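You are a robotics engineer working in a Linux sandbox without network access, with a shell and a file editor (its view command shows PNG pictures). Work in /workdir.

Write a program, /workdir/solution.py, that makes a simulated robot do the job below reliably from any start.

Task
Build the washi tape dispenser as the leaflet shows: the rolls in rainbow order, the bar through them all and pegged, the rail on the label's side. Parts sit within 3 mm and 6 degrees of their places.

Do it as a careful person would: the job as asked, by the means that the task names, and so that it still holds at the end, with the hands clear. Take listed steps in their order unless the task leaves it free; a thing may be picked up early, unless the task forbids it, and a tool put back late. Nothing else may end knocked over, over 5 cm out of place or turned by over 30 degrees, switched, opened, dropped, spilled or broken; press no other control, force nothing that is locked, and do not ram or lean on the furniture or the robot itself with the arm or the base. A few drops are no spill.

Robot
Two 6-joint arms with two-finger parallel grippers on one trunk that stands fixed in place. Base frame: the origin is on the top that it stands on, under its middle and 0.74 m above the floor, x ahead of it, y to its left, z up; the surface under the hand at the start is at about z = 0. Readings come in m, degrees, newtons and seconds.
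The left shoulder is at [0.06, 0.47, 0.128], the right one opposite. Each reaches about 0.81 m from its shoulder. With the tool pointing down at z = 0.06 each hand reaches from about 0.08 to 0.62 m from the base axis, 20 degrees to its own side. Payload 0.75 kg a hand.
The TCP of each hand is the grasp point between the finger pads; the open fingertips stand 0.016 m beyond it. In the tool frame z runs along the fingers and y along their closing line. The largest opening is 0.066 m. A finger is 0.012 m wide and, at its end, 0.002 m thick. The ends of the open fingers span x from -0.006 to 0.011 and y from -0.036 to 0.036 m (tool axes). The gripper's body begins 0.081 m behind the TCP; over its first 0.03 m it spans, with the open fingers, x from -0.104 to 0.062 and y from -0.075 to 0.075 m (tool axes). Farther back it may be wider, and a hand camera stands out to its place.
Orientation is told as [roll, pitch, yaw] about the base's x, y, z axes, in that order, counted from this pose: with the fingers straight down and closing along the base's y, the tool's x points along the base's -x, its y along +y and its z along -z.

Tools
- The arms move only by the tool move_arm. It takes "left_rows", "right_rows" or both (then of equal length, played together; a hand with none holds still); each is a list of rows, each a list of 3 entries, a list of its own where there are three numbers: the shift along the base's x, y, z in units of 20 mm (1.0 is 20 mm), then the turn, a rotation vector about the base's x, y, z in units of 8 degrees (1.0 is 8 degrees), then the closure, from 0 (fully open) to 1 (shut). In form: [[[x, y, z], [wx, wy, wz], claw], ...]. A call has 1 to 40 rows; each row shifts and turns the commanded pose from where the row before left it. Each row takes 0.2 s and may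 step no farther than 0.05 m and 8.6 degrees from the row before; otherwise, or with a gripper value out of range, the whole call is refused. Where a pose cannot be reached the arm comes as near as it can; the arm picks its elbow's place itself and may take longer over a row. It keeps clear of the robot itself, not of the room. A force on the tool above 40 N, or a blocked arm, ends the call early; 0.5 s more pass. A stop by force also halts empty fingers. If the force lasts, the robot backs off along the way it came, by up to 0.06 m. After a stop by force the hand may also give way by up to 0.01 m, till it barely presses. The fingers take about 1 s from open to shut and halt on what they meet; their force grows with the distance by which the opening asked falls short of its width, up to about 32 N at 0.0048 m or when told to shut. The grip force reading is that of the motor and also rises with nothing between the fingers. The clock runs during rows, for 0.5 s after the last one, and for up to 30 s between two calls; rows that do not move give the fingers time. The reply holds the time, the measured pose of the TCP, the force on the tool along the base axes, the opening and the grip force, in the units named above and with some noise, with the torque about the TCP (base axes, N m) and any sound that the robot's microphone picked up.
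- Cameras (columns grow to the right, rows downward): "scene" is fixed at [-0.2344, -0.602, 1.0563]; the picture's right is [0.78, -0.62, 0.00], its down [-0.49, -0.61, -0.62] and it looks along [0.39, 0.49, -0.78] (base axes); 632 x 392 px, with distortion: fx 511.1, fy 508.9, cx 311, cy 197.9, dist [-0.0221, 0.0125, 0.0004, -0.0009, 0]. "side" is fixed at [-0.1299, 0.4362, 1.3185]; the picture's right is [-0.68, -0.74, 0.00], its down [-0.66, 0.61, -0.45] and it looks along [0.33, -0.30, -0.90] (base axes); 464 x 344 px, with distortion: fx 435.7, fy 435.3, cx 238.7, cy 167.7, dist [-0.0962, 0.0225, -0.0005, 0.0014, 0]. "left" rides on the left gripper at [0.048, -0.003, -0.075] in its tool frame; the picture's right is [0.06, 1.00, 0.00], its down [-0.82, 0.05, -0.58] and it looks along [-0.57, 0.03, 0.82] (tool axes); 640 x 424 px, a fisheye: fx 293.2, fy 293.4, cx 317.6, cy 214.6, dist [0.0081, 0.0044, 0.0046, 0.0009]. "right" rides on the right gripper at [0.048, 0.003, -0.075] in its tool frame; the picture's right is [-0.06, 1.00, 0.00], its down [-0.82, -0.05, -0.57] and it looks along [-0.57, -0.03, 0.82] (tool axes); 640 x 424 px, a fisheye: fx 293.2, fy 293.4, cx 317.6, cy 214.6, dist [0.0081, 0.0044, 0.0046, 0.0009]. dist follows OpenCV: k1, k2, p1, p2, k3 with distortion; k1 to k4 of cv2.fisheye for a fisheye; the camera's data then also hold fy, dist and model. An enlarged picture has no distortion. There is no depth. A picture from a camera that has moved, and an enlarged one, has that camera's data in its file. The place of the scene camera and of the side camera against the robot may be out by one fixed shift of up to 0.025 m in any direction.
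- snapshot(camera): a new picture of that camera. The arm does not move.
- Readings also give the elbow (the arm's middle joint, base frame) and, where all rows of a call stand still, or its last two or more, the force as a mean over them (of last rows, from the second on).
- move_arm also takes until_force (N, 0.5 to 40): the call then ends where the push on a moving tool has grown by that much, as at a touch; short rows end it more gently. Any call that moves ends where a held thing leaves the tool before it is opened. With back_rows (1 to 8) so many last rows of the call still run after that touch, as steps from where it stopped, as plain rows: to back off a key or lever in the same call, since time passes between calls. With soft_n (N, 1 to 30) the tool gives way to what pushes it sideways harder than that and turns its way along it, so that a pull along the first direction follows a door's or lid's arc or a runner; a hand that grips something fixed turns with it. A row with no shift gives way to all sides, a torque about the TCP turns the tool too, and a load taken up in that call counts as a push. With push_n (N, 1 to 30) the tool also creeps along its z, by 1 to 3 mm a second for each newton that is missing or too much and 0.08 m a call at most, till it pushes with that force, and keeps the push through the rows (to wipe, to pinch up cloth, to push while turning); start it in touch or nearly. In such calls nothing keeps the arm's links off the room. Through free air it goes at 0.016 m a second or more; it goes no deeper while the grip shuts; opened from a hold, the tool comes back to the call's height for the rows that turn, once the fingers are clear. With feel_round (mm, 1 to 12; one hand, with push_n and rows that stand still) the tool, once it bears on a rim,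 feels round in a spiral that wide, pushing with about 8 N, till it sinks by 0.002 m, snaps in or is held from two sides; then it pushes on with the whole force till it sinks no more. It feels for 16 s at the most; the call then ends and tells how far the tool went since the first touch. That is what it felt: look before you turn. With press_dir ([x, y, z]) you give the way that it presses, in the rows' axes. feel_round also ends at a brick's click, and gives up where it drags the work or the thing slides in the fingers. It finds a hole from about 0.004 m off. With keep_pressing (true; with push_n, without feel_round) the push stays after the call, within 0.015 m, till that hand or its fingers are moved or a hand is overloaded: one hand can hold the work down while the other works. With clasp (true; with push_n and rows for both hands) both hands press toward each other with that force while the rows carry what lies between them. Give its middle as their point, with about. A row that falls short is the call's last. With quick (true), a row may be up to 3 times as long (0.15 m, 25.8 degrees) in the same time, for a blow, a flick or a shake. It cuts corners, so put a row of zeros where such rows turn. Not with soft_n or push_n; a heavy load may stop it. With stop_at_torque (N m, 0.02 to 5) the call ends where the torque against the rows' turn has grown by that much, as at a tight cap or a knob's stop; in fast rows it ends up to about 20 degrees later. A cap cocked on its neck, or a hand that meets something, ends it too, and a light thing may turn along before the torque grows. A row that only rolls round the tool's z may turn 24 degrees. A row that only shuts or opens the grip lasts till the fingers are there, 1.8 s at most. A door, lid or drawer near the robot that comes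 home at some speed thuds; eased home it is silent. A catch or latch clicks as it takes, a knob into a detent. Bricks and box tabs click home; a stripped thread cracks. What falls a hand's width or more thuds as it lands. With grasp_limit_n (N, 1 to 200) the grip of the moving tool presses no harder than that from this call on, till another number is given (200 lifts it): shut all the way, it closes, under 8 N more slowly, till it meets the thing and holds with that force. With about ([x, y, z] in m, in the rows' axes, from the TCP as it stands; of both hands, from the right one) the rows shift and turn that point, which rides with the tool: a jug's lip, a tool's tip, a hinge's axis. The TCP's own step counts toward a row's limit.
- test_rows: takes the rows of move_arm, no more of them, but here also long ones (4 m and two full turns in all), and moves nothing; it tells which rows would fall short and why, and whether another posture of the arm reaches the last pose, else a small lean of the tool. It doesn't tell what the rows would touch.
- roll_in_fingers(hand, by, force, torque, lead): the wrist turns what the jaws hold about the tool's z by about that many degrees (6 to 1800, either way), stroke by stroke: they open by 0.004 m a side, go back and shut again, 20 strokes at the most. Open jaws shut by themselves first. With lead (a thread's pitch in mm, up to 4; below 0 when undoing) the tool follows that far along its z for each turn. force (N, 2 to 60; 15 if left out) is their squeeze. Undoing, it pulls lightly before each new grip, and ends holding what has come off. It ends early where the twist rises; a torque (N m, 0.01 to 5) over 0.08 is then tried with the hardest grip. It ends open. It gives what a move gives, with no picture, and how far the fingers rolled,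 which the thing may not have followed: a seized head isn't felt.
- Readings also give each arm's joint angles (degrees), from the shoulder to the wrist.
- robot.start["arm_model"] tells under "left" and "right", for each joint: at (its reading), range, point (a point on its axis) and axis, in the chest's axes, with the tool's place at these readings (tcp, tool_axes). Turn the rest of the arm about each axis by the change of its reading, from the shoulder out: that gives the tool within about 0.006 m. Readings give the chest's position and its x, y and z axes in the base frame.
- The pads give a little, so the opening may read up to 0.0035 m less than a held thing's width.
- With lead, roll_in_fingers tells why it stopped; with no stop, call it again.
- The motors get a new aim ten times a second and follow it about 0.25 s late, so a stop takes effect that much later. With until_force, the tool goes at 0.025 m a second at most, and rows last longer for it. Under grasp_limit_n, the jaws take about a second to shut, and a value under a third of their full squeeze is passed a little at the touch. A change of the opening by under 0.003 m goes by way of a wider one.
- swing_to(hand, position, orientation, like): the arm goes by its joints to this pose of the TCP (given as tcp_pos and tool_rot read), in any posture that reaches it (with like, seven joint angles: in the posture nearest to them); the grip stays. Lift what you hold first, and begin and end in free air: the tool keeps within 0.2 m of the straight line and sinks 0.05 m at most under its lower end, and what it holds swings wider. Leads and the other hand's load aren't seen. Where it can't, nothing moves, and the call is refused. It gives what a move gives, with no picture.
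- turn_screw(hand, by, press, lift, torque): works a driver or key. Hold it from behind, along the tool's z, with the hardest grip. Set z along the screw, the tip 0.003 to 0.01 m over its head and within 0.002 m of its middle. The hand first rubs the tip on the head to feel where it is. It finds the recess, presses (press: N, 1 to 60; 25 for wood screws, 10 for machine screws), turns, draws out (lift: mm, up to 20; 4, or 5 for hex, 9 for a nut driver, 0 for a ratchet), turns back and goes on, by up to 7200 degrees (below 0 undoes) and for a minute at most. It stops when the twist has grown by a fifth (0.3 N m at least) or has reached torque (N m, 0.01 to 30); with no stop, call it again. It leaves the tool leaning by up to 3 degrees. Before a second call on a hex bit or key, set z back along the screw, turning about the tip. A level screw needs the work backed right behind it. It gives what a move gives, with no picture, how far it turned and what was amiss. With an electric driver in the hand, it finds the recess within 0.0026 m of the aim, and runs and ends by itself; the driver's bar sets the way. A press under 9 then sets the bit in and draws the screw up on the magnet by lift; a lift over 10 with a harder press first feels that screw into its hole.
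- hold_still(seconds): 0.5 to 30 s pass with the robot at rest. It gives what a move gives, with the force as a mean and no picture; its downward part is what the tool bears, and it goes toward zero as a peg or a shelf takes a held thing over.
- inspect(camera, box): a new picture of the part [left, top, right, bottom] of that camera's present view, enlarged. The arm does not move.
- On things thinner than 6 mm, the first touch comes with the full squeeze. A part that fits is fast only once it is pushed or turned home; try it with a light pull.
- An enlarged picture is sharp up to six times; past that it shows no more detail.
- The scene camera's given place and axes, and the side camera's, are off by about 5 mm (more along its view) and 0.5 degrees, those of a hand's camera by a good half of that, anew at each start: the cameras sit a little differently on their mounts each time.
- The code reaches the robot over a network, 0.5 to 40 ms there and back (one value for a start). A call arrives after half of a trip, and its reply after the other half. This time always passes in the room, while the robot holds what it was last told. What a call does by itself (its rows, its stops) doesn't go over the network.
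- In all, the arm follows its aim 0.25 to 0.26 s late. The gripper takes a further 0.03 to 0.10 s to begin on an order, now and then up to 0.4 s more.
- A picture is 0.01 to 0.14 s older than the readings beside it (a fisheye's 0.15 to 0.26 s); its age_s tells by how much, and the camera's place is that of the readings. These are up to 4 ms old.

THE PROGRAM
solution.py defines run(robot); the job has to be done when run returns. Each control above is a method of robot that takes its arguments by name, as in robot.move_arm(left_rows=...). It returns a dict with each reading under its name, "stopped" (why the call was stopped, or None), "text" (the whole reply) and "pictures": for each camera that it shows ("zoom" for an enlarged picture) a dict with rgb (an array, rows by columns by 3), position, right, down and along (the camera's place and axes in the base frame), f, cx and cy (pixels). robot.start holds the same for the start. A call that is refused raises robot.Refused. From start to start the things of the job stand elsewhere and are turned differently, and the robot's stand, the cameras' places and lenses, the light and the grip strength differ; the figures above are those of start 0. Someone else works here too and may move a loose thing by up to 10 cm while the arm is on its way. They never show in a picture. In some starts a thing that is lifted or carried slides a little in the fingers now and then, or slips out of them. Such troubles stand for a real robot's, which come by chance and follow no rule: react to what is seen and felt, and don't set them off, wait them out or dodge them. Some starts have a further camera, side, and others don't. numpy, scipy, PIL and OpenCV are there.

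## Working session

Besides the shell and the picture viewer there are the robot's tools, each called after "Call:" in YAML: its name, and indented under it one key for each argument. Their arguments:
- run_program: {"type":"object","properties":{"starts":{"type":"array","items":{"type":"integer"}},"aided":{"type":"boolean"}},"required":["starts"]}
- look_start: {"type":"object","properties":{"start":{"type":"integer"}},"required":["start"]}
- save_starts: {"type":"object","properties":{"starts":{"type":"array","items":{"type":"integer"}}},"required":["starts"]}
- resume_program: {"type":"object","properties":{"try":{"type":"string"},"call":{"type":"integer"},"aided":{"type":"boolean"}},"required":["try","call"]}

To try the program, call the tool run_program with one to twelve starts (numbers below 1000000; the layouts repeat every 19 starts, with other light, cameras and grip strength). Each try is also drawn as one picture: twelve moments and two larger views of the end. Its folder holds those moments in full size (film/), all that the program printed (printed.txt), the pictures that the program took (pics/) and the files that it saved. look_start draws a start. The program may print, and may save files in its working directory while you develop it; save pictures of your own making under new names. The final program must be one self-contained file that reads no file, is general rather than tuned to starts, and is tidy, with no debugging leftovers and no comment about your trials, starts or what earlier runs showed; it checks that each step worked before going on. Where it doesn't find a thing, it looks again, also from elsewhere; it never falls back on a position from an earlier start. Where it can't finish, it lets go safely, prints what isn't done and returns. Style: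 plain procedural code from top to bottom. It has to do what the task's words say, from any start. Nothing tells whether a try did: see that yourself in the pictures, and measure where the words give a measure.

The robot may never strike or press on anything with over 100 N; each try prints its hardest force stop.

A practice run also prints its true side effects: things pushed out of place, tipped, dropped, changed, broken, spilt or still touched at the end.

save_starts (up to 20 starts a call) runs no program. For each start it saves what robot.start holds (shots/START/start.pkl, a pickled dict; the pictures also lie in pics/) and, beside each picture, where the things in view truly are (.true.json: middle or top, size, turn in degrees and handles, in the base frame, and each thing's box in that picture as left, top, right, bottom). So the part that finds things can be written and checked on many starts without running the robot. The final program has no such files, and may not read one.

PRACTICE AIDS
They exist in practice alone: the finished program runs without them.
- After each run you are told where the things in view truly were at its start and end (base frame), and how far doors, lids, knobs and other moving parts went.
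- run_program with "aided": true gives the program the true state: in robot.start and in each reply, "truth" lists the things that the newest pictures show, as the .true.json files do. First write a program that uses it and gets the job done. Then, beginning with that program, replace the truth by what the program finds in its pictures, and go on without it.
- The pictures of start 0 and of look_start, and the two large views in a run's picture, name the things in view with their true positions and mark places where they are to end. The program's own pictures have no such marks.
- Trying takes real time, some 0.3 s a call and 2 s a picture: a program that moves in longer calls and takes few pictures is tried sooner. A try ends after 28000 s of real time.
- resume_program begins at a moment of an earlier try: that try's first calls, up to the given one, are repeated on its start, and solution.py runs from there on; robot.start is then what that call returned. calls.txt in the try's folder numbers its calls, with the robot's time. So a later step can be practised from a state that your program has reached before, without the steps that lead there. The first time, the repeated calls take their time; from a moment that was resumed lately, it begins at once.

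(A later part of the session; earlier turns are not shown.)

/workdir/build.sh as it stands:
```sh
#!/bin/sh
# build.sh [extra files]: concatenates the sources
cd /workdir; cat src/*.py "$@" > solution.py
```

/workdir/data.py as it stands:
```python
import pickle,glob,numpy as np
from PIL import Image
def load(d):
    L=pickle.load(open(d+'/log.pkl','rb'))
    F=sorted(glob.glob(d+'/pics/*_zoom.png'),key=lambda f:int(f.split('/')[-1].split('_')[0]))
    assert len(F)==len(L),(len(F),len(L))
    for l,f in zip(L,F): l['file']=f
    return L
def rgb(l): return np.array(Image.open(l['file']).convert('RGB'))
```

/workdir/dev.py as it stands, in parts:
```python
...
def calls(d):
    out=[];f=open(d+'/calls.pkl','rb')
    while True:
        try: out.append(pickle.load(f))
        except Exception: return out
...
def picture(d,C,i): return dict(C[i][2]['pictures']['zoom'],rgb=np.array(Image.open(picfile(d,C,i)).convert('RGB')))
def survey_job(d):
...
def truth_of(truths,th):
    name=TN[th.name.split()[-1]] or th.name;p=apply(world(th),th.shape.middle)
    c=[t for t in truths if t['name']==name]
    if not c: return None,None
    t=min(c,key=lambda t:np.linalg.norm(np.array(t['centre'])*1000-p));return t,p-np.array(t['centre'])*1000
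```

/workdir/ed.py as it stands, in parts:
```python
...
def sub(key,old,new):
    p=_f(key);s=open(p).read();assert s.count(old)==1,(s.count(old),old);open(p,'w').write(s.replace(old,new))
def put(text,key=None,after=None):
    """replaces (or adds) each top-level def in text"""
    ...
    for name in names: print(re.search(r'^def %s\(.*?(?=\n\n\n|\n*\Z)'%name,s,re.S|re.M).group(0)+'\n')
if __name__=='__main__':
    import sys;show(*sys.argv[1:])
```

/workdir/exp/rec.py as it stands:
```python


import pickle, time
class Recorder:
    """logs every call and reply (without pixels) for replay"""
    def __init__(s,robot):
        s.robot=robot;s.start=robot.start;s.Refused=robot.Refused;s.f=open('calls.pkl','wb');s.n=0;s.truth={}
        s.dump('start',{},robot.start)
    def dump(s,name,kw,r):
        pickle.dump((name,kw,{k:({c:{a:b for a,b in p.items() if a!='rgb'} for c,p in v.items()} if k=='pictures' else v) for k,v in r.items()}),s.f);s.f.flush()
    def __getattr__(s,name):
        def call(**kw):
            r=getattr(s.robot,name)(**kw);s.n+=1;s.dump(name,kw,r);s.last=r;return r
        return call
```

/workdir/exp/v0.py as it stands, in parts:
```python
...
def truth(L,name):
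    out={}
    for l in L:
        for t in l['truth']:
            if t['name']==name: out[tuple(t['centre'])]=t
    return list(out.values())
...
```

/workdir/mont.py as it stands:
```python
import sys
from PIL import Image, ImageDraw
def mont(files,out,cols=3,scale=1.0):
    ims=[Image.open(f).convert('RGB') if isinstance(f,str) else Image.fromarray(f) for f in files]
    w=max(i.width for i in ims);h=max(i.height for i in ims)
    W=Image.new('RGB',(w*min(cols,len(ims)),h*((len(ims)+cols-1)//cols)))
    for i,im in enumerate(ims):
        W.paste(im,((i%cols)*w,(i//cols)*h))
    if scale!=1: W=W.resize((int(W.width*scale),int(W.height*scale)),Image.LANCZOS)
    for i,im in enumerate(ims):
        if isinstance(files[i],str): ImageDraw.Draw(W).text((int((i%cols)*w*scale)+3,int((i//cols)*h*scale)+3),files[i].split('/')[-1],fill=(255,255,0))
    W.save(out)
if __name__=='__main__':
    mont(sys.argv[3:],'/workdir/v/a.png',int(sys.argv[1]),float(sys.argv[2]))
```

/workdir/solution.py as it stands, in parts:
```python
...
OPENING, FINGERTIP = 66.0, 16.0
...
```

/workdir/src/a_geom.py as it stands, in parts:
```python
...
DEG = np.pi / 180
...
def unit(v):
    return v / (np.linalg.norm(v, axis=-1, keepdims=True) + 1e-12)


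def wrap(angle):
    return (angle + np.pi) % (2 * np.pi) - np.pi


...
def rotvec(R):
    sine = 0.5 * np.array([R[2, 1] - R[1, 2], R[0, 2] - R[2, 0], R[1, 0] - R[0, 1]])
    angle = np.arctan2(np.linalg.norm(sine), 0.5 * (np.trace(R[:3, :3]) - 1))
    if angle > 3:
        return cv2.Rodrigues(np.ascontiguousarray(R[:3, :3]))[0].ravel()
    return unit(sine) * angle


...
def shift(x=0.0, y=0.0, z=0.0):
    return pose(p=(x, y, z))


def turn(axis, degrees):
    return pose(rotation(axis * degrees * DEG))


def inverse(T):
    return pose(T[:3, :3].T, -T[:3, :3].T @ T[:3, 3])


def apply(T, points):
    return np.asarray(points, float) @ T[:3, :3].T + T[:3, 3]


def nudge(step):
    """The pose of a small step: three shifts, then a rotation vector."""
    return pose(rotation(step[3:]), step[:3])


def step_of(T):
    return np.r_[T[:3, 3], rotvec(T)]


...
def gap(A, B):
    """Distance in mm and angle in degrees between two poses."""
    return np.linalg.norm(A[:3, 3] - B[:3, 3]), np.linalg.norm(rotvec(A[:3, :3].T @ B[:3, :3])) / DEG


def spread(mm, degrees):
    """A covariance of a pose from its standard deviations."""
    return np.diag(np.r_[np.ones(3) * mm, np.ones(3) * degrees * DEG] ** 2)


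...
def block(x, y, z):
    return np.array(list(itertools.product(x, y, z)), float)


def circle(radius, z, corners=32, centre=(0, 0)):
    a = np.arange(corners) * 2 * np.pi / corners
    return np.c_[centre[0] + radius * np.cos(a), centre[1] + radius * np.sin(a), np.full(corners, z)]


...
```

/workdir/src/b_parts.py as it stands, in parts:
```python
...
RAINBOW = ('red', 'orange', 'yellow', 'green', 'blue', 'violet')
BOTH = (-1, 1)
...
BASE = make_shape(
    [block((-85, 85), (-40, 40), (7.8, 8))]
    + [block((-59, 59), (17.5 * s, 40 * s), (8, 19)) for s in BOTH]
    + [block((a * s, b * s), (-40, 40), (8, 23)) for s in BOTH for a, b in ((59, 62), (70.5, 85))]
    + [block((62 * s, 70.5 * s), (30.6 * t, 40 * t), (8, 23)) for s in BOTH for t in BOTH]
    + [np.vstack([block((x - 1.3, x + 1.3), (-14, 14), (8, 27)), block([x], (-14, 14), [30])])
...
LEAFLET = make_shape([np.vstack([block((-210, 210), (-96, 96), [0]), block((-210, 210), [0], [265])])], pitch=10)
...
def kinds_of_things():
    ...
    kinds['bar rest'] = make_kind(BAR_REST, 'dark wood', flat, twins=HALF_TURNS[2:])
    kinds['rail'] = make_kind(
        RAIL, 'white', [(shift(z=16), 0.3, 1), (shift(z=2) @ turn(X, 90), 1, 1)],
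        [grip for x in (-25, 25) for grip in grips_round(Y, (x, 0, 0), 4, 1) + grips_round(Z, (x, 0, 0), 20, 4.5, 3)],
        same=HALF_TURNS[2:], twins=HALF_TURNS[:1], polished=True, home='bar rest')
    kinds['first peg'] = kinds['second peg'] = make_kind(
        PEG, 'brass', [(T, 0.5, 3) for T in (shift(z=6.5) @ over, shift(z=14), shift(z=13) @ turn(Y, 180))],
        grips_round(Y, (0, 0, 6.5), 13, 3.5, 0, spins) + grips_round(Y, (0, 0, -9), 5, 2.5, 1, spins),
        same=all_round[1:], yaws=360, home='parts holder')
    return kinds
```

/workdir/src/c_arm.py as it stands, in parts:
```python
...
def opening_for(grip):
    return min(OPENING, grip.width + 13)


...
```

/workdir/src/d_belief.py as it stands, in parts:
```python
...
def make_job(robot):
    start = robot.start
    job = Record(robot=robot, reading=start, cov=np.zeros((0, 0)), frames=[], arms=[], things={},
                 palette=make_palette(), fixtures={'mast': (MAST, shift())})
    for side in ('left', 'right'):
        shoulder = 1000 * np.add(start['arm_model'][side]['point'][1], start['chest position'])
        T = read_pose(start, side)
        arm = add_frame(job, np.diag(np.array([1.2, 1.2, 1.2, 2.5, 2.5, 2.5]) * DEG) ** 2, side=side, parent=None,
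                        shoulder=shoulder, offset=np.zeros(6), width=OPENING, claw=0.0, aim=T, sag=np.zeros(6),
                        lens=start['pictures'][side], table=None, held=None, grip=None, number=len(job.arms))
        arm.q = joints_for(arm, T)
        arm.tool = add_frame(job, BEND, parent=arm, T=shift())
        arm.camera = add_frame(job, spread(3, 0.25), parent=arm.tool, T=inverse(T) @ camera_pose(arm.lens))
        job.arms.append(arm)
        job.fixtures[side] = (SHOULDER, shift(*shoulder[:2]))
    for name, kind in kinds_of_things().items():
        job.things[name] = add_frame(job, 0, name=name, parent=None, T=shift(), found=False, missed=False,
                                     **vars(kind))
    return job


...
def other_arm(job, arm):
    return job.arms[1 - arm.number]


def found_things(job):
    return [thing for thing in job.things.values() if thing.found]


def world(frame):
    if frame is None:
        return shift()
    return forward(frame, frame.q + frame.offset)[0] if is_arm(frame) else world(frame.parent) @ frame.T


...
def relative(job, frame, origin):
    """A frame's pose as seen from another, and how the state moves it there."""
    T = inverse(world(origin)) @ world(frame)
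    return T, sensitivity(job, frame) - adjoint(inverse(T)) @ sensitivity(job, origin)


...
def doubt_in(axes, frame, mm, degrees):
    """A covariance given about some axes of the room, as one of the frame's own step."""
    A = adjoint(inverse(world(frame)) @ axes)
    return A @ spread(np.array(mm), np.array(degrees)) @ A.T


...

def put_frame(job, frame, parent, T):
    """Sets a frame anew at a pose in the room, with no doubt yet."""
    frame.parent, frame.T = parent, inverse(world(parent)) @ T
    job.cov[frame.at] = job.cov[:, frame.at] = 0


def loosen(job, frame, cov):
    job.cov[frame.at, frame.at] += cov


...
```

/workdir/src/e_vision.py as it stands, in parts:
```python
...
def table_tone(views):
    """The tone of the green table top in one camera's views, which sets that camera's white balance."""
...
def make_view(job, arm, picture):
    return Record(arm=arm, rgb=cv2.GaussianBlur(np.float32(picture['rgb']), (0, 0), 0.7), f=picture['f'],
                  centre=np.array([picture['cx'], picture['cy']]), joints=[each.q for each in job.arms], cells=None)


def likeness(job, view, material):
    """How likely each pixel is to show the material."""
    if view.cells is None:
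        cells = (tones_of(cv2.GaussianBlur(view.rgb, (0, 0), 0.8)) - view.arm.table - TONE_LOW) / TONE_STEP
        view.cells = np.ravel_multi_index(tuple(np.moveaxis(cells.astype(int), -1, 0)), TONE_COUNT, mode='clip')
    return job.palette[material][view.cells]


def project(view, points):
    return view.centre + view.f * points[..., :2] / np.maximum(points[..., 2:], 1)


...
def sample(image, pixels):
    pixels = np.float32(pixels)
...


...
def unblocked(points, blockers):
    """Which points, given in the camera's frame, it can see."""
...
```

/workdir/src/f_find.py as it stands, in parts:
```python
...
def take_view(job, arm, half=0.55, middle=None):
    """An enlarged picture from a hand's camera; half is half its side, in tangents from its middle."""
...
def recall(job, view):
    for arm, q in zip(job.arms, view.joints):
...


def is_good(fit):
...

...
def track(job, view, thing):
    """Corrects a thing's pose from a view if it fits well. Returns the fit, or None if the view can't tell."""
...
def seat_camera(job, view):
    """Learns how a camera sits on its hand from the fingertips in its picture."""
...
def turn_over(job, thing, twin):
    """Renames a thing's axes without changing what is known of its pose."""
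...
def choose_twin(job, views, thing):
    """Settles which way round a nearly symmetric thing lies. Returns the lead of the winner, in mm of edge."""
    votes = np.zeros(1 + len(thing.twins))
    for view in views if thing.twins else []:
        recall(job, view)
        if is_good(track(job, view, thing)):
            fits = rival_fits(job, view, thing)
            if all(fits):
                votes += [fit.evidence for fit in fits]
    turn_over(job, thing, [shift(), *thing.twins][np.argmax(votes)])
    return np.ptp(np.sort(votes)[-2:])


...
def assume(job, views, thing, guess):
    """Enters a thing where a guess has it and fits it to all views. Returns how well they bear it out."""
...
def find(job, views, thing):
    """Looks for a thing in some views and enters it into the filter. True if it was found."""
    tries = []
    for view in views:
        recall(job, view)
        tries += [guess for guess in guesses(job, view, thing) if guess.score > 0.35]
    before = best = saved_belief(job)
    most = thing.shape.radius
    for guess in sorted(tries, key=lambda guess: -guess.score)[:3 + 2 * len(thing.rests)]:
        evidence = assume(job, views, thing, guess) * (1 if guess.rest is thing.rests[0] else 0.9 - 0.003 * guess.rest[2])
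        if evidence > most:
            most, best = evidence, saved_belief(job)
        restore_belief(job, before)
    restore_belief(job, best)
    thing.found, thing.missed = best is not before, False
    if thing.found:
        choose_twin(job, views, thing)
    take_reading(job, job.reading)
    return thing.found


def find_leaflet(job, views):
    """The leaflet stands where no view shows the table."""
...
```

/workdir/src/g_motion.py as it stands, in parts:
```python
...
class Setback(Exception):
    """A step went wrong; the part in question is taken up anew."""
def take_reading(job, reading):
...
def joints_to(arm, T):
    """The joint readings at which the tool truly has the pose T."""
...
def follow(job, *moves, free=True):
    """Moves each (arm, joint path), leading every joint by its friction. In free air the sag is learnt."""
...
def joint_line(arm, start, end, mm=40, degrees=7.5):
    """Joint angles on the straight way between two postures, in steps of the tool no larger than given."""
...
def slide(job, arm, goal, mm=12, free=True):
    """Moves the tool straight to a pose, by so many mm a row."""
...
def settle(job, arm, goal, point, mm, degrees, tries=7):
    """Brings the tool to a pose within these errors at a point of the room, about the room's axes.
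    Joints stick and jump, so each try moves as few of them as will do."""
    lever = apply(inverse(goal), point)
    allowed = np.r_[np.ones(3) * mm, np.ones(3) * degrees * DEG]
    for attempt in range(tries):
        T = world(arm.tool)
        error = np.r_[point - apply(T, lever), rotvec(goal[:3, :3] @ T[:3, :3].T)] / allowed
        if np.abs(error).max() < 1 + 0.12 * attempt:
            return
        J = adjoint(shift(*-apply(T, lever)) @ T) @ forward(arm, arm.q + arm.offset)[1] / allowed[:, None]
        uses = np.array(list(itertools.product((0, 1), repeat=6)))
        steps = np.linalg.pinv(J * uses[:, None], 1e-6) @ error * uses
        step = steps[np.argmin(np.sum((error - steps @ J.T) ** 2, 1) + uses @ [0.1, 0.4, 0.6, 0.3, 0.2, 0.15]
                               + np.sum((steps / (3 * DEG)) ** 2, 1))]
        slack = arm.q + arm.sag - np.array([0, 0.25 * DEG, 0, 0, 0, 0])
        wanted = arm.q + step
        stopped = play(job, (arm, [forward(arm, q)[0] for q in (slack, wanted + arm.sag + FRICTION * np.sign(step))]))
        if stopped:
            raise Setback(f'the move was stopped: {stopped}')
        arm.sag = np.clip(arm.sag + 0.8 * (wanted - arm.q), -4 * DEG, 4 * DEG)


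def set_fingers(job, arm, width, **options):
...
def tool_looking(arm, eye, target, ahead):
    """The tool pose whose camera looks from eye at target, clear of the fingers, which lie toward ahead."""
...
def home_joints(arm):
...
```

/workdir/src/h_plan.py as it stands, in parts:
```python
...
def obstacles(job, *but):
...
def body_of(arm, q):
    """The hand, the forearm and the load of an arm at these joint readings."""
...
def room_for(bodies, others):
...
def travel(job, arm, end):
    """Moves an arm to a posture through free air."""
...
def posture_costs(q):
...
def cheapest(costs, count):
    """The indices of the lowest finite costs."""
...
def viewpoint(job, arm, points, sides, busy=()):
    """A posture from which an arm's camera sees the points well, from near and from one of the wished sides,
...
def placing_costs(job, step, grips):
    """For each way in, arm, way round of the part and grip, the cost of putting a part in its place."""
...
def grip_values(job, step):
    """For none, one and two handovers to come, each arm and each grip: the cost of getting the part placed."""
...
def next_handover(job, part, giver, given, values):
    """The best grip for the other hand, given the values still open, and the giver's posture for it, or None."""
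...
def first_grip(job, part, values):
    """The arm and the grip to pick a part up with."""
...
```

```bash
cd /workdir && python3 - <<'E'
from ed import *
put('''def viewpoint(job, arms, points, sides, distance, busy=()):
    """One of the arms and a posture from which its camera sees the points well, from about that distance and
    from one of the wished sides, clear of the busy bodies. None if there is none."""
    cameras, offsets, rated = shift(*points.mean(0)) @ VIEWPOINTS, VIEWPOINTS[:, :3, 3], []
    wish = (np.abs(np.linalg.norm(offsets, axis=1) - distance) / 110
            - 4 * (unit(offsets) @ unit(np.array(sides)).T).max(1))
    for arm in arms:
        other = other_arm(job, arm)
        others = obstacles(job, other.held) + body_of(other, other.q)
        q = joints_to(arm, cameras @ inverse(arm.camera.T))
        costs = wish + posture_costs(q) + 0.2 * np.abs(q - arm.q).max(1)
        clear = (k for k in cheapest(costs, 500) if room_for(body_of(arm, q[k]), [*others, *busy]) > 28)
        for k in itertools.islice(clear, 60):
            back = inverse(cameras[k])
            seen = unblocked(apply(back, points), [(shape, back @ T, -0.5) for shape, T in others])
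            rated.append(Record(cost=costs[k] - 5 * seen.mean(), arm=arm, q=q[k]))
    return min(rated, key=lambda each: each.cost, default=None)''')
sub('d',"found=False, missed=False,\n                                     **vars(kind))","found=False, known=False,\n                                     **vars(kind))")
sub('f',"""    thing.found, thing.missed = best is not before, False
    if thing.found:
""","""    thing.found = best is not before
    if thing.found:
        thing.known = False
""")
sub('f',"""        evidence = assume(job, views, thing, guess) * (1 if guess.rest is thing.rests[0] else 0.9 - 0.003 * guess.rest[2])
""","""        evidence = assume(job, views, thing, guess) * (1 - 0.003 * guess.rest[2])
        if holder and holder.found and gap(guess.T, world(holder))[0] < holder.shape.radius:
            evidence *= 1.6 if guess.rest is thing.rests[0] else 1.4
""")
sub('f',"    most = thing.shape.radius\n","    most, holder = thing.shape.radius, job.things.get(thing.home)\n")
sub('b',"same=all_round[1:], yaws=360, home='parts holder')","same=all_round[1:], yaws=360)")
sub('f',"    votes = np.zeros(1 + len(thing.twins))\n","    votes = np.r_[8.0 * thing.polished, np.zeros(len(thing.twins))]\n")
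put('''def attach(job, frame, parent):
    """Lets a frame ride with a new parent, or stand in the room; what is known of its pose stays."""
    A = np.eye(len(job.cov))
    frame.T, A[frame.at] = relative(job, frame, parent)
    frame.parent, job.cov = parent, A @ job.cov @ A.T''',after='put_frame')
sub('d',"held=None, grip=None, number=len(job.arms))","held=None, grip=None, way_out=None,\n                        number=len(job.arms))")
E
cat > src/i_look.py <<'E'


# ---------------------------------------------------------------- looking round

SURVEY = ((140, 300, 520), (140, 290, 370), (140, 200, 230), (140, 130, 90),
          (410, 200, 110), (410, 220, 240), (410, 290, 370), (410, 300, 520))


def free_arms(job):
    return [arm for arm in job.arms if not arm.held]


def go_home(job, arm):
    if not arm.held:
        arm.claw = 0.0
    if np.abs(arm.q - home_joints(arm)).max() > 5 * DEG:
        travel(job, arm, home_joints(arm))


def views_of(job, arms, spot, reach):
    """Once the arms are at rest, their views of what lies within reach of a spot."""
    take_reading(job, job.robot.hold_still(seconds=0.5))
    views = []
    for arm in arms:
        x, y, z = apply(inverse(world(arm.camera)), spot)
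        views.append(take_view(job, arm, np.clip(reach / abs(z), 0.2, 0.9), np.clip((x / z, y / z), -0.6, 0.4)))
    return views


def go_and_see(job, points, sides, distance, reach):
    """Takes a free hand's camera to where it sees the points. Returns that view in a list, or no view."""
    point = viewpoint(job, free_arms(job), points, sides, distance)
    if point is None:
        return []
    travel(job, point.arm, point.q)
    return views_of(job, [point.arm], points.mean(0), reach)


def survey(job):
    """Views of the whole table from both hands."""
    views = []
    for y, x, to in SURVEY:
        tools = [tool_looking(arm, (x, s * y, 335), (to, s * y, 0), X) for arm, s in zip(job.arms, (1, -1))]
        follow(job, *((arm, joint_line(arm, arm.q, joints_to(arm, T))) for arm, T in zip(job.arms, tools)))
        views += [take_view(job, arm, 0.9) for arm in job.arms]
    follow(job, *((arm, joint_line(arm, arm.q, home_joints(arm))) for arm in job.arms))
    return views


def tracks(job, views, thing):
    """The fits of a thing in those of some views that can tell."""
    fits = []
    for view in views:
        recall(job, view)
        fits.append(track(job, view, thing))
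    return [fit for fit in fits if fit]


def review(job, views):
    """Follows the loose things through some views and looks for those that are not where they were."""
    for thing in sorted(found_things(job), key=lambda thing: -thing.shape.radius):
        fits = tracks(job, views, thing) if thing.parent is None else []
        thing.found = not fits or any(map(is_good, fits))
    for thing in 2 * list(job.things.values()):
        if not thing.found:
            find(job, views, thing)
    take_reading(job, job.reading)


def search(job, thing):
    """Looks for a missing thing where it was last, then at its holder, then all over the table."""
    for spot in [world(each)[:3, 3] for each in (thing, job.things.get(thing.home)) if each]:
        if spot.any() and not thing.found:
            points = circle(60, 25, 8, spot)
            review(job, [view for side in (Y, -Y) for view in go_and_see(job, points, [Z + 0.3 * side], 280, 220)])
    if not thing.found and len(free_arms(job)) == 2:
        for arm in job.arms:
            go_home(job, arm)
        review(job, survey(job))
    if not thing.found:
        raise Setback(f'the {thing.name} is not to be seen')


def lose(job, thing, why):
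    if thing.parent is not None:
        attach(job, thing, None)
    thing.found = False
    raise Setback(f'the {thing.name} {why}')


def find_label(job, base):
    """Turns the base's axes so that its brass label faces -y."""
    brass = {}
    for s in BOTH:
        label = block(range(-30, 31, 5), [41 * s], (11, 13, 15))
        for view in go_and_see(job, apply(world(base), label), [s * world(base)[:3, 1] + 0.8 * Z], 190, 110):
            if not is_good(track(job, view, base)):
                lose(job, base, 'is not where it was')
            points = apply(relative(job, base, view.arm.camera)[0], label)
            if s * unit(relative(job, view.arm.camera, base)[0][:3, 3] - label.mean(0))[1] > 0.4:
                brass[s] = sample(likeness(job, view, 'brass'), project(view, points)[None]).mean()
    lead = brass.get(1, 0.2) - brass.get(-1, 0.2)
    if abs(lead) < 0.08:
        raise Setback('the label is not to be seen')
    if lead > 0:
        turn_over(job, base, turn(Z, 180))


def get_to_know(job, thing):
    """Finds a thing if need be and sees from near how it lies."""
    if not thing.found:
        search(job, thing)
    if not thing.known and thing.shape is BASE:
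        find_label(job, thing)
    elif not thing.known:
        T, views = world(thing), []
        face = T[:3, np.argmin(thing.shape.high - thing.shape.low)] * (0.2 if thing.polished else 0.8)
        for s in BOTH:
            views += go_and_see(job, apply(T, thing.shape.points[::5]), [Z + s * face], 170, thing.shape.radius + 50)
        if not any(map(is_good, tracks(job, views, thing))):
            lose(job, thing, 'is not where it was')
        choose_twin(job, views, thing)
    thing.known = True


def get_bearings(job):
    views = survey(job)
    for arm in job.arms:
        arm.table = table_tone([view for view in views if view.arm is arm])
        seat_camera(job, take_view(job, arm, 0.45, (0, -0.2)))
    find_leaflet(job, views)
    review(job, views)
    find_leaflet(job, views)
E
cat > src/j_skill.py <<'E'


# ---------------------------------------------------------------- taking, handing over and fitting parts

def level_spin(job, thing):
    """Gives a round thing that lies on its side a level y axis, so that its grips close level."""
    T = world(thing)
    if len(thing.same) > 4 and abs(T[2, 2]) < 0.98:
        turn_over(job, thing, turn(Z, np.arctan2(T[2, 1], T[2, 0]) / DEG))


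def sight(job, arms, thing):
    """Corrects a thing's pose by new views of it; says whether it showed."""
    views = views_of(job, arms, apply(world(arms[0].tool), (0, 0, 40)), 75)
    return any(map(is_good, tracks(job, views, thing)))


def in_fingers(job, arm, thing, grip):
    """Enters a thing as held; the fingers have pressed it square to their closing line."""
    off = step_of(inverse(world(arm.tool) @ PADS) @ world(thing) @ grip.T @ PADS) * [1, 0, 1, 0, 1, 0]
    pads = world(arm.tool) @ PADS
    put_frame(job, thing, arm.tool, pads @ nudge(off) @ inverse(grip.T @ PADS))
    loosen(job, thing, doubt_in(pads, thing, (1.5, 0.4, 1.5), (2.5, 3, 1.5)))
    arm.held, arm.grip = thing, grip


def holds(arm):
    return abs(arm.width + 1 - arm.grip.width) < min(4.5, 0.6 * arm.grip.width)


def take_hold(job, arm, thing, grip):
    """Closes a hand on a thing that lies somewhere or that the other hand offers."""
    def goal(back=0.0):
        return world(thing) @ grip.T @ shift(z=-back)

    points = apply(inverse(grip.T @ PADS), thing.shape.points)
    near = 14 - points[np.abs(points[:, 0]) < 12, 2].min()
    arm.claw = 0.0
    travel(job, arm, joints_to(arm, goal(STANDOFF)))
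    for back in (near, 0):
        if not sight(job, [arm], thing):
            if other_arm(job, arm).held:
                raise Setback(f'the {arm.side} hand does not see the {thing.name}')
            lose(job, thing, 'is not where it was')
        arm.way_out, arm.claw = goal(STANDOFF), 1 - opening_for(grip) / OPENING
        if back == 0:
            settle(job, arm, goal(near), apply(goal(near), PADS[:3, 3]), 2, 2)
        slide(job, arm, goal(back + 1.5))
    settle(job, arm, goal(), apply(goal(), PADS[:3, 3]), 0.9, 1.5)
    set_fingers(job, arm, 0)
    arm.grip = grip
    if not holds(arm):
        thing.known = False
        raise Setback(f'the {arm.side} hand missed the {thing.name}')
    in_fingers(job, arm, thing, grip)


def back_out(job, arm):
    goal, arm.way_out = arm.way_out, None
    if goal is not None:
        slide(job, arm, goal)


def let_go(job, arm):
    """Opens a hand just enough and draws it back."""
    arm.held, arm.way_out = None, world(arm.tool) @ shift(z=-STANDOFF)
    set_fingers(job, arm, opening_for(arm.grip))
    back_out(job, arm)


def check_hold(job, arm):
    if not sight(job, [arm], arm.held) and not holds(arm):
        raise Setback(f'the {arm.held.name} is not in the {arm.side} hand')


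def pick_up(job, step):
    part = step.part
    get_to_know(job, part)
    level_spin(job, part)
    arm, grip = first_grip(job, part, grip_values(job, step))
    go_home(job, other_arm(job, arm))
    take_hold(job, arm, part, grip)
    arm.way_out = shift(z=LIFT) @ world(arm.tool)
    back_out(job, arm)


def present_grip(arm):
    return Record(T=inverse(arm.held.T), width=arm.grip.width, cost=0)


def hand_over(job, step, giver):
    taker = other_arm(job, giver)
    plan = next_handover(job, step.part, giver, present_grip(giver), grip_values(job, step)[:2])
    if plan is None:
        raise Setback(f'the {step.part.name} cannot be handed over')
    go_home(job, taker)
    travel(job, giver, plan[1])
    check_hold(job, giver)
    take_hold(job, taker, step.part, plan[0])
    let_go(job, giver)


def tool_for(step, out, aside=shift()):
    """The tool pose that has the held part so many mm short of its seat."""
    return world(step.anchor) @ shift(*step.way * out) @ step.seat @ aside @ inverse(step.part.T)


def off_seat(step):
    """The step from a part's seat to where it is."""
    return step_of(inverse(world(step.anchor) @ step.seat) @ world(step.part))


def mouth_of(step, out):
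    """Where the part's leading end is when the part is so far short of its seat."""
    return apply(world(step.anchor), step.seat[:3, 3] + step.way * (out - step.nose))


def watch(job, step, arms, spot):
    """Corrects the poses of a part and of what it goes into by new views."""
    views, base = views_of(job, arms, spot, 80), job.things['base']
    if not any(map(is_good, tracks(job, views, base))):
        lose(job, base, 'is not where it was')
    if step.anchor is not base:
        tracks(job, views, step.anchor)
    return any(map(is_good, tracks(job, views, step.part)))


def post_watcher(job, step, arm):
    """Brings the idle hand to where its camera sees the part go in. Returns the arms that watch."""
    tools = [tool_for(step, out) for out in np.linspace(0, step.stops[0], 5)] + [tool_for(step, 0) @ shift(z=-STANDOFF)]
    points = mouth_of(step, step.stops[1]) + circle(12, 3, 8)
    across = world(step.anchor)[:3, 1]
    point = viewpoint(job, free_arms(job), points, [0.7 * Z + s * across for s in BOTH], 150,
                      [body for T in tools for body in body_of(arm, joints_to(arm, T))])
    if point is None:
        return [arm]
    travel(job, point.arm, point.q)
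    return [arm, point.arm]


def fit_in(job, step, arm):
    """Carries a part to its place, guides it in and lets go."""
    go_home(job, other_arm(job, arm))
    travel(job, arm, joints_to(arm, shift(z=30) @ tool_for(step, step.stops[0])))
    arms, out = post_watcher(job, step, arm), step.stops[0]
    watch(job, step, arms, mouth_of(step, step.stops[1]))
    for out in step.stops:
        slide(job, arm, tool_for(step, out))
        arm.way_out = tool_for(step, step.stops[0])
        for _ in range(3):
            if not watch(job, step, arms, mouth_of(step, step.stops[1])):
                raise Setback(f'the {step.part.name} does not show in the hand')
            if not settle(job, arm, tool_for(step, out), mouth_of(step, out), step.mm * (2 if out == step.stops[0] else 1), step.degrees):
                break
    slide(job, arm, tool_for(step, step.end), 5, free=False)
    watch(job, step, arms, mouth_of(step, step.stops[1]))
    if off_seat(step)[:3] @ step.way @ step.seat[:3, :3] > step.end + 4 if False else (step.seat[:3, :3] @ off_seat(step)[:3]) @ step.way > max(step.end, 0) + 3:
        raise Setback(f'the {step.part.name} does not go in')
    attach(job, step.part, job.things['base'])
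    let_go(job, arm)
    step.part.T = relative(job, step.anchor, step.part.parent)[0] @ step.seat
    loosen(job, step.part, spread(1.5, 3))
    if not watch(job, step, arms, world(step.part)[:3, 3]):
        lose(job, step.part, 'is not in its place')


def is_seated(step):
    off = off_seat(step)
    tilt = off[3:5] if len(step.part.same) > 4 else off[3:]
    return step.part.found and np.linalg.norm(off[:3]) < 2.6 and np.linalg.norm(tilt) < 5.5 * DEG


def mount(job, step):
    """Does one step of the leaflet, from whatever state its part is in."""
    get_to_know(job, job.things['base'])
    if len(free_arms(job)) == 2:
        pick_up(job, step)
    for _ in range(4):
        arm = next(arm for arm in job.arms if arm.held)
        check_hold(job, arm)
        for way, same, _ in cheapest(placing_costs(job, step, [present_grip(arm)])[:, arm.number], 1):
            step.way = step.ways[way]
            turn_over(job, step.part, step.part.same[same])
            fit_in(job, step, arm)
            if not is_seated(step):
                raise Setback(f'the {step.part.name} does not sit right')
            return
        hand_over(job, step, arm)
    raise Setback(f'no hand can put the {step.part.name} in')


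def recover(job):
    """After a setback: sees what the hands still hold and takes them out of the way."""
    for arm in job.arms:
        if arm.held and not holds(arm):
            attach(job, arm.held, None)
            arm.held.found, arm.held = False, None
        if not arm.held and arm.claw == 1:
            set_fingers(job, arm, max(arm.width + 8, opening_for(arm.grip)))
        back_out(job, arm)
    for arm in sorted(job.arms, key=lambda arm: bool(arm.held)):
        go_home(job, arm)
E
cat > src/k_job.py <<'E'


# ---------------------------------------------------------------- the job

def steps_of(job):
    """The leaflet's steps. A part comes along one of its ways, is lined up at each stop (mm short of its seat)
    and is let go at the end; its nose is how far it reaches ahead."""
    def step(part, seat, nose, stops, end, mm, degrees, ways=(Z,), anchor='base'):
        return Record(part=job.things[part], anchor=job.things[anchor], seat=seat, nose=nose, stops=stops, end=end,
                      mm=np.array(mm), degrees=np.array(degrees), ways=ways)

    return ([step(name + ' cheek', shift(66.25 * s, 0, 37), 29, (45, 20), -2, (0.3, 0.3, 2), (1.5, 1.5, 0.6))
             for name, s in (('first', -1), ('second', 1))]
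            + [step(colour + ' roll', shift(19 * k - 47.5, 0, 30.6) @ turn(Y, 90), 10, (62, 26), 0, (0.6, 0.6, 3), 1.2)
               for k, colour in enumerate(RAINBOW)]
            + [step('bar', shift(z=38.3), 91, (180, 167, 100, 38), 0, 0.8, 0.6, (X, -X))]
            + [step(name + ' peg', shift(79.2 * s, 0, 4), 14, (45, 19), 3, (0.5, 0.5, 2), 3, anchor='bar')
               for name, s in (('first', -1), ('second', 1))]
            + [step('rail', shift(0, -22.5, 64), 10, (35, 17), -1, (0.4, 0.4, 2), (1, 1, 0.4))])


def run(robot):
    job = make_job(robot)
    get_bearings(job)
    for step in steps_of(job):
        for attempt in range(3):
            try:
                if attempt:
                    recover(job)
                mount(job, step)
                break
            except Setback as setback:
                print(setback)
        else:
            print('not done:', step.part.name)
            return
    recover(job)
E
python3 - <<'E'
from ed import *
sub('j',"if off_seat(step)[:3] @ step.way @ step.seat[:3, :3] > step.end + 4 if False else (step","if (step")
sub('g','''    Joints stick and jump, so each try moves as few of them as will do."""''','''    Joints stick and jump, so each try moves as few of them as will do. Says whether any try was needed."""''')
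sub('g',"            return\n        J =","            return attempt > 0\n        J =")
sub('g',"(wanted - arm.q), -4 * DEG, 4 * DEG)\n","(wanted - arm.q), -4 * DEG, 4 * DEG)\n    return True\n")
E
cat > exp/dbg.py <<'E'


import traceback
np.set_printoptions(precision=1,suppress=True,linewidth=220)
DBG=Record(job=None,log=None,states=None,depth=0)
def log(*a):
    j=DBG.job;print(f"{j.robot.n:4d} {j.reading['clock']:5.0f}"+' '*DBG.depth,*a,file=DBG.log,flush=True)
def s6(v): return np.r_[v[:3],v[3:]/DEG]
def snap(job):
    ix={id(f):k for k,f in enumerate(job.frames)}
    return np.float32(job.cov),[{k:(ix.get(id(v)) if k in('parent','held') else v) for k,v in vars(f).items() if k in('T','parent','held','q','offset','width','table','found','known','sag','grip','claw')} for f in job.frames]
def hook(name,before=None,after=None):
    f=globals()[name]
    def g(*a,**k):
        if before: log(name,before(*a,**k))
        DBG.depth+=1;t=time.process_time()
        try: r=f(*a,**k)
        except Setback as e:
            if not hasattr(e,'told'): e.told=1;log('SETBACK',e)
            raise
        finally: DBG.depth-=1
        m=after(r,*a,**k) if after else None
        t=time.process_time()-t
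        if m is not None: log(name,'->',m,'[%.0fs]'%t if t>3 else '')
        return r
    globals()[name]=g
def _job(r,robot):
    DBG.job=r;DBG.log=open('log.txt','w');DBG.states=open('states.pkl','wb')
def _view(v,job,arm,*a,**k):
    v.n=job.robot.n;pickle.dump((v.n,snap(job)),DBG.states);DBG.states.flush()
_tracks=tracks
def tracks(job,views,thing):
    fits=[];o=[]
    for v in views:
        recall(job,v);A=relative(job,thing,v.arm.camera)[0];f=_tracks(job,[v],thing);fits+=f
        o.append(f'{v.arm.side[0]}{v.n}:'+('s%.2f c%.2f L%.0f d%.1f/%.1f'%(f[0].support,f[0].colour,f[0].length,*gap(A,f[0].T)) if f else '-'))
    if len(views)<5: log('see',thing.name,*o)
    return fits
def gtxt(g): return f'pad{apply(g.T,PADS[:3,3])} z{g.T[:3,2]} y{g.T[:3,1]}'
def err(arm,goal,point):
    T=world(arm.tool);return np.r_[apply(T@inverse(goal),point)-point,rotvec(T[:3,:3]@goal[:3,:3].T)/DEG]
hook('make_job',after=_job);hook('take_view',after=_view)
hook('mount',lambda job,s:s.part.name,lambda r,job,s:f'DONE {s.part.name} {s6(off_seat(s))}')
hook('find',after=lambda r,job,v,t:f'{t.name} {world(t)[:3,3]} z{world(t)[:3,2]}' if r else f'{t.name} NO')
hook('choose_twin',after=lambda r,job,v,t:f'{t.name} lead {r:.0f}' if t.twins else None)
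hook('take_hold',lambda job,a,t,g:f'{a.side} {t.name} {gtxt(g)} q{joints_to(a,world(t)@g.T)/DEG}',lambda r,job,a,t,g:f'width {a.width:.1f}')
hook('check_hold',after=lambda r,job,a:f'w{a.width:.1f} off{s6(step_of(inverse(PADS)@a.held.T@a.grip.T@PADS))}')
hook('settle',after=lambda r,job,a,g,p,*x,**k:f'{err(a,g,p)}' if r else None)
hook('slide',after=lambda r,job,a,g,*x,**k:f'{err(a,g,g[:3,3])}')
hook('watch',after=lambda r,job,s,*a:f'{s6(off_seat(s))}')
hook('fit_in',lambda job,s,a:f'{a.side} {gtxt(present_grip(a))} q{joints_to(a,tool_for(s,0))/DEG}')
hook('grip_values',after=lambda r,*a:r.min(2).ravel());hook('first_grip',after=lambda r,*a:'');hook('search',lambda j,t:t.name)
_run=run
def run(robot):
    try: _run(Recorder(robot))
    except Exception: print(traceback.format_exc()[-700:])
E
cat > t_plan.py <<'E'
from dev import *
def sur(n):
    import os
    d=f'runs/013_start{n}';job,V=survey_job(d)
    if os.path.exists(d+'/st.pkl'): unsnap(job,pickle.load(open(d+'/st.pkl','rb')))
    else:
        for v in V[16:20:2]: take_reading(job,v.reading);seat_camera(job,v)
        S=V[:16];find_leaflet(job,S);review(job,S);find_leaflet(job,S)
        b=job.things['base'];T=world(b)
        if abs(wrap(np.arctan2(T[1,0],T[0,0])-truth_of(job.truth.values(),b)[0]['yaw']*DEG))>1: turn_over(job,b,turn(Z,180))
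        pickle.dump(snap(job),open(d+'/st.pkl','wb'))
        for th in job.things.values():
            t,e=truth_of(job.truth.values(),th)
            if not th.found or t is None or np.abs(e).max()>15: print('  BAD',th.name,th.found,e)
        print('  leaflet',job.fixtures['leaflet'][1][:2,3],[t['centre'] for t in job.truth.values() if t['name']=='leaflet'])
    return job
if __name__=='__main__':
  for n in sys.argv[1:]:
    print(n);job=sur(n)
    for st in steps_of(job):
        t0=time.time();p=st.part;level_spin(job,p);v=grip_values(job,st);o=p.name.replace('first ','1').replace('second ','2')[:4]+':'
        try:
            a,g=first_grip(job,p,v)
            for k in range(3):
                o+=a.side[0].upper()+('%.0f'%(np.arccos(-(world(p)@g.T)[2,2])/DEG) if k==0 else '')
                c=placing_costs(job,st,[g])[:,a.number].min()
                if np.isfinite(c): o+='(%.1f)'%c;break
                g,q=next_handover(job,p,a,g,v[:2]);a=other_arm(job,a)
        except Setback as e: o+='NONE'+str(v.min(2)[0])
        print(o+'/%.0fs'%(time.time()-t0),end=' ');put_frame(job,p,job.things['base'],world(st.anchor)@st.seat)
    print()
E
python3 - <<'E'
s=open('/workdir/exp/dbg.py').read()
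s=s.replace("if k in('T','parent','held','q','offset','width','table','found','known','sag','grip','claw')} for f in job.frames]","if k in('T','parent','held','q','offset','width','table','found','known','sag','grip','claw')} for f in job.frames],job.fixtures.get('leaflet',(0,None))[1]")
open('/workdir/exp/dbg.py','w').write(s)
a=s.index('def snap');b=s.index('def hook')
open('/workdir/dev.py','a').write(s[a:b]+'''def s6(v): return np.r_[v[:3],v[3:]/DEG]
def unsnap(job,st):
    job.cov=np.float64(st[0]);job.cov+=1e-6*np.diag(np.diag(job.cov))
    for f,d in zip(job.frames,st[1]): vars(f).update({k:(None if v is None else job.frames[v]) if k in('parent','held') else v for k,v in d.items()})
    if st[2] is not None: job.fixtures['leaflet']=(LEAFLET,st[2])
class Run:
    def __init__(s,d):
        s.d=d=sorted(glob.glob(f'/workdir/runs/*{d}'))[-1];s.C=calls(d);s.S={};f=open(d+'/states.pkl','rb')
        while True:
            try: n,st=pickle.load(f);s.S[n]=st
            except Exception: break
        s.job=make_job(Record(start=s.C[0][2]))
    def at(s,n):
        unsnap(s.job,s.S[n]);s.job.reading=[c[2] for c in s.C[:n] if c[0]!='inspect'][-1]
        return s.job,make_view(s.job,s.job.arms[s.C[n][1]['camera']=='right'],picture(s.d,s.C,n))
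''')
E
rm runs/013*/sur.pkl; export OMP_NUM_THREADS=1; (python3 t_plan.py 19 23 27 28 > v/1.txt 2>&1 &  python3 t_plan.py 31 34 35 36 > v/2.txt 2>&1; wait); cat v/1.txt v/2.txt
```

```text
19
  leaflet [617.33 -53.81] [[0.62, -0.054, 0.133]]
1che:L28R(2.3)/0s 2che:L29(0.6)/0s red :R11(1.2)/0s oran:L45R(1.4)/1s yell:R13(1.3)/0s gree:L44R(2.2)/1s blue:R1(1.9)/0s viol:R43(5.0)/0s bar:R15(1.6)/0s 1peg:NONE[ inf 2.93]/0s 2peg:NONE[inf inf]/0s rail:R1(0.0)/0s 
23
  leaflet [ 593.34 -157.29] [[0.587, -0.157, 0.133]]
1che:R18(0.2)/0s 2che:R6(0.0)/0s red :R15(1.2)/0s oran:L44R(1.4)/1s yell:R20(1.3)/0s gree:R32(4.4)/0s blue:R6(1.5)/0s viol:L30R(4.4)/1s bar:R15(0.5)/0s 1peg:L15R(3.3)/1s 2peg:L11R(2.4)/1s rail:R1(0.0)/0s 
27
  leaflet [612.83 -25.31] [[0.6, -0.02, 0.133]]
1che:L12R(0.0)/0s 2che:L2(5.0)/0s red :R11(1.6)/0s oran:L15(2.0)/0s yell:R15(1.9)/0s gree:L15(1.6)/0s blue:R1(1.9)/0s viol:L9(4.5)/0s bar:R15(1.7)/0s 1peg:L12R(2.4)/1s 2peg:NONE[inf inf]/1s rail:R1(0.0)/0s 
28
  leaflet [ 625.42 -167.92] [[0.623, -0.177, 0.133]]
1che:L30R(1.3)/0s 2che:L29R(1.3)/0s red :R9(1.6)/0s oran:L45R(1.4)/1s yell:R14(1.3)/0s gree:R13(1.2)/0s blue:R13(1.5)/0s viol:R32(4.3)/0s bar:R15(0.5)/0s 1peg:R18LR(2.4)/1s 2peg:L5R(2.4)/1s rail:R1(0.0)/0s 
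31
  leaflet [ 530.93 -235.41] [[0.525, -0.235, 0.133]]
1che:L1(0.0)/0s 2che:L14(0.1)/0s red :L14(1.2)/0s oran:L0(1.9)/0s yell:L1(1.9)/0s gree:L1(1.9)/0s blue:L4(2.3)/0s viol:L15(3.0)/0s bar:NONE[inf inf]/0s 1peg:R2LR(3.5)/1s 2peg:L12R(2.4)/1s rail:R3(0.0)/0s 
34
  leaflet [ 587.34 -250.28] [[0.587, -0.24, 0.133]]
1che:R61(2.3)/0s 2che:L46R(0.6)/0s red :R9(1.6)/0s oran:L43R(1.7)/1s yell:R21(4.5)/0s gree:R31(3.0)/0s blue:R2(1.5)/0s viol:R36(4.4)/0s bar:NONE[inf inf]/0s 1peg:L10R(2.4)/1s 2peg:L2R(2.4)/1s rail:R2(0.0)/0s 
35
  leaflet [606.83 -97.3 ] [[0.596, -0.092, 0.133]]
1che:L6(4.0)/0s 2che:L14(0.1)/0s red :L15(1.2)/0s oran:L32(2.4)/1s yell:L12(1.3)/1s gree:L4R(2.1)/0s blue:L14R(2.0)/1s viol:L31(4.3)/0s bar:L15(0.5)/1s 1peg:R12(2.4)/1s 2peg:L16(2.4)/1s rail:R1(0.0)/0s 
36
  leaflet [ 625.42 -169.42] [[0.637, -0.168, 0.133]]
1che:L15(0.1)/0s 2che:L15(0.1)/0s red :L45R(2.0)/1s oran:L0(3.4)/0s yell:R15(1.3)/0s gree:L15(3.9)/0s blue:L9(4.0)/0s viol:L15(4.3)/0s bar:NONE[ inf 0.49]/0s 1peg:L11R(2.4)/1s 2peg:L13R(2.4)/1s rail:R1(0.0)/0s 
```

```bash
cd /workdir
./build.sh exp/rec.py exp/dbg.py; python3 -c "import solution"
```

```text
(no output)
```

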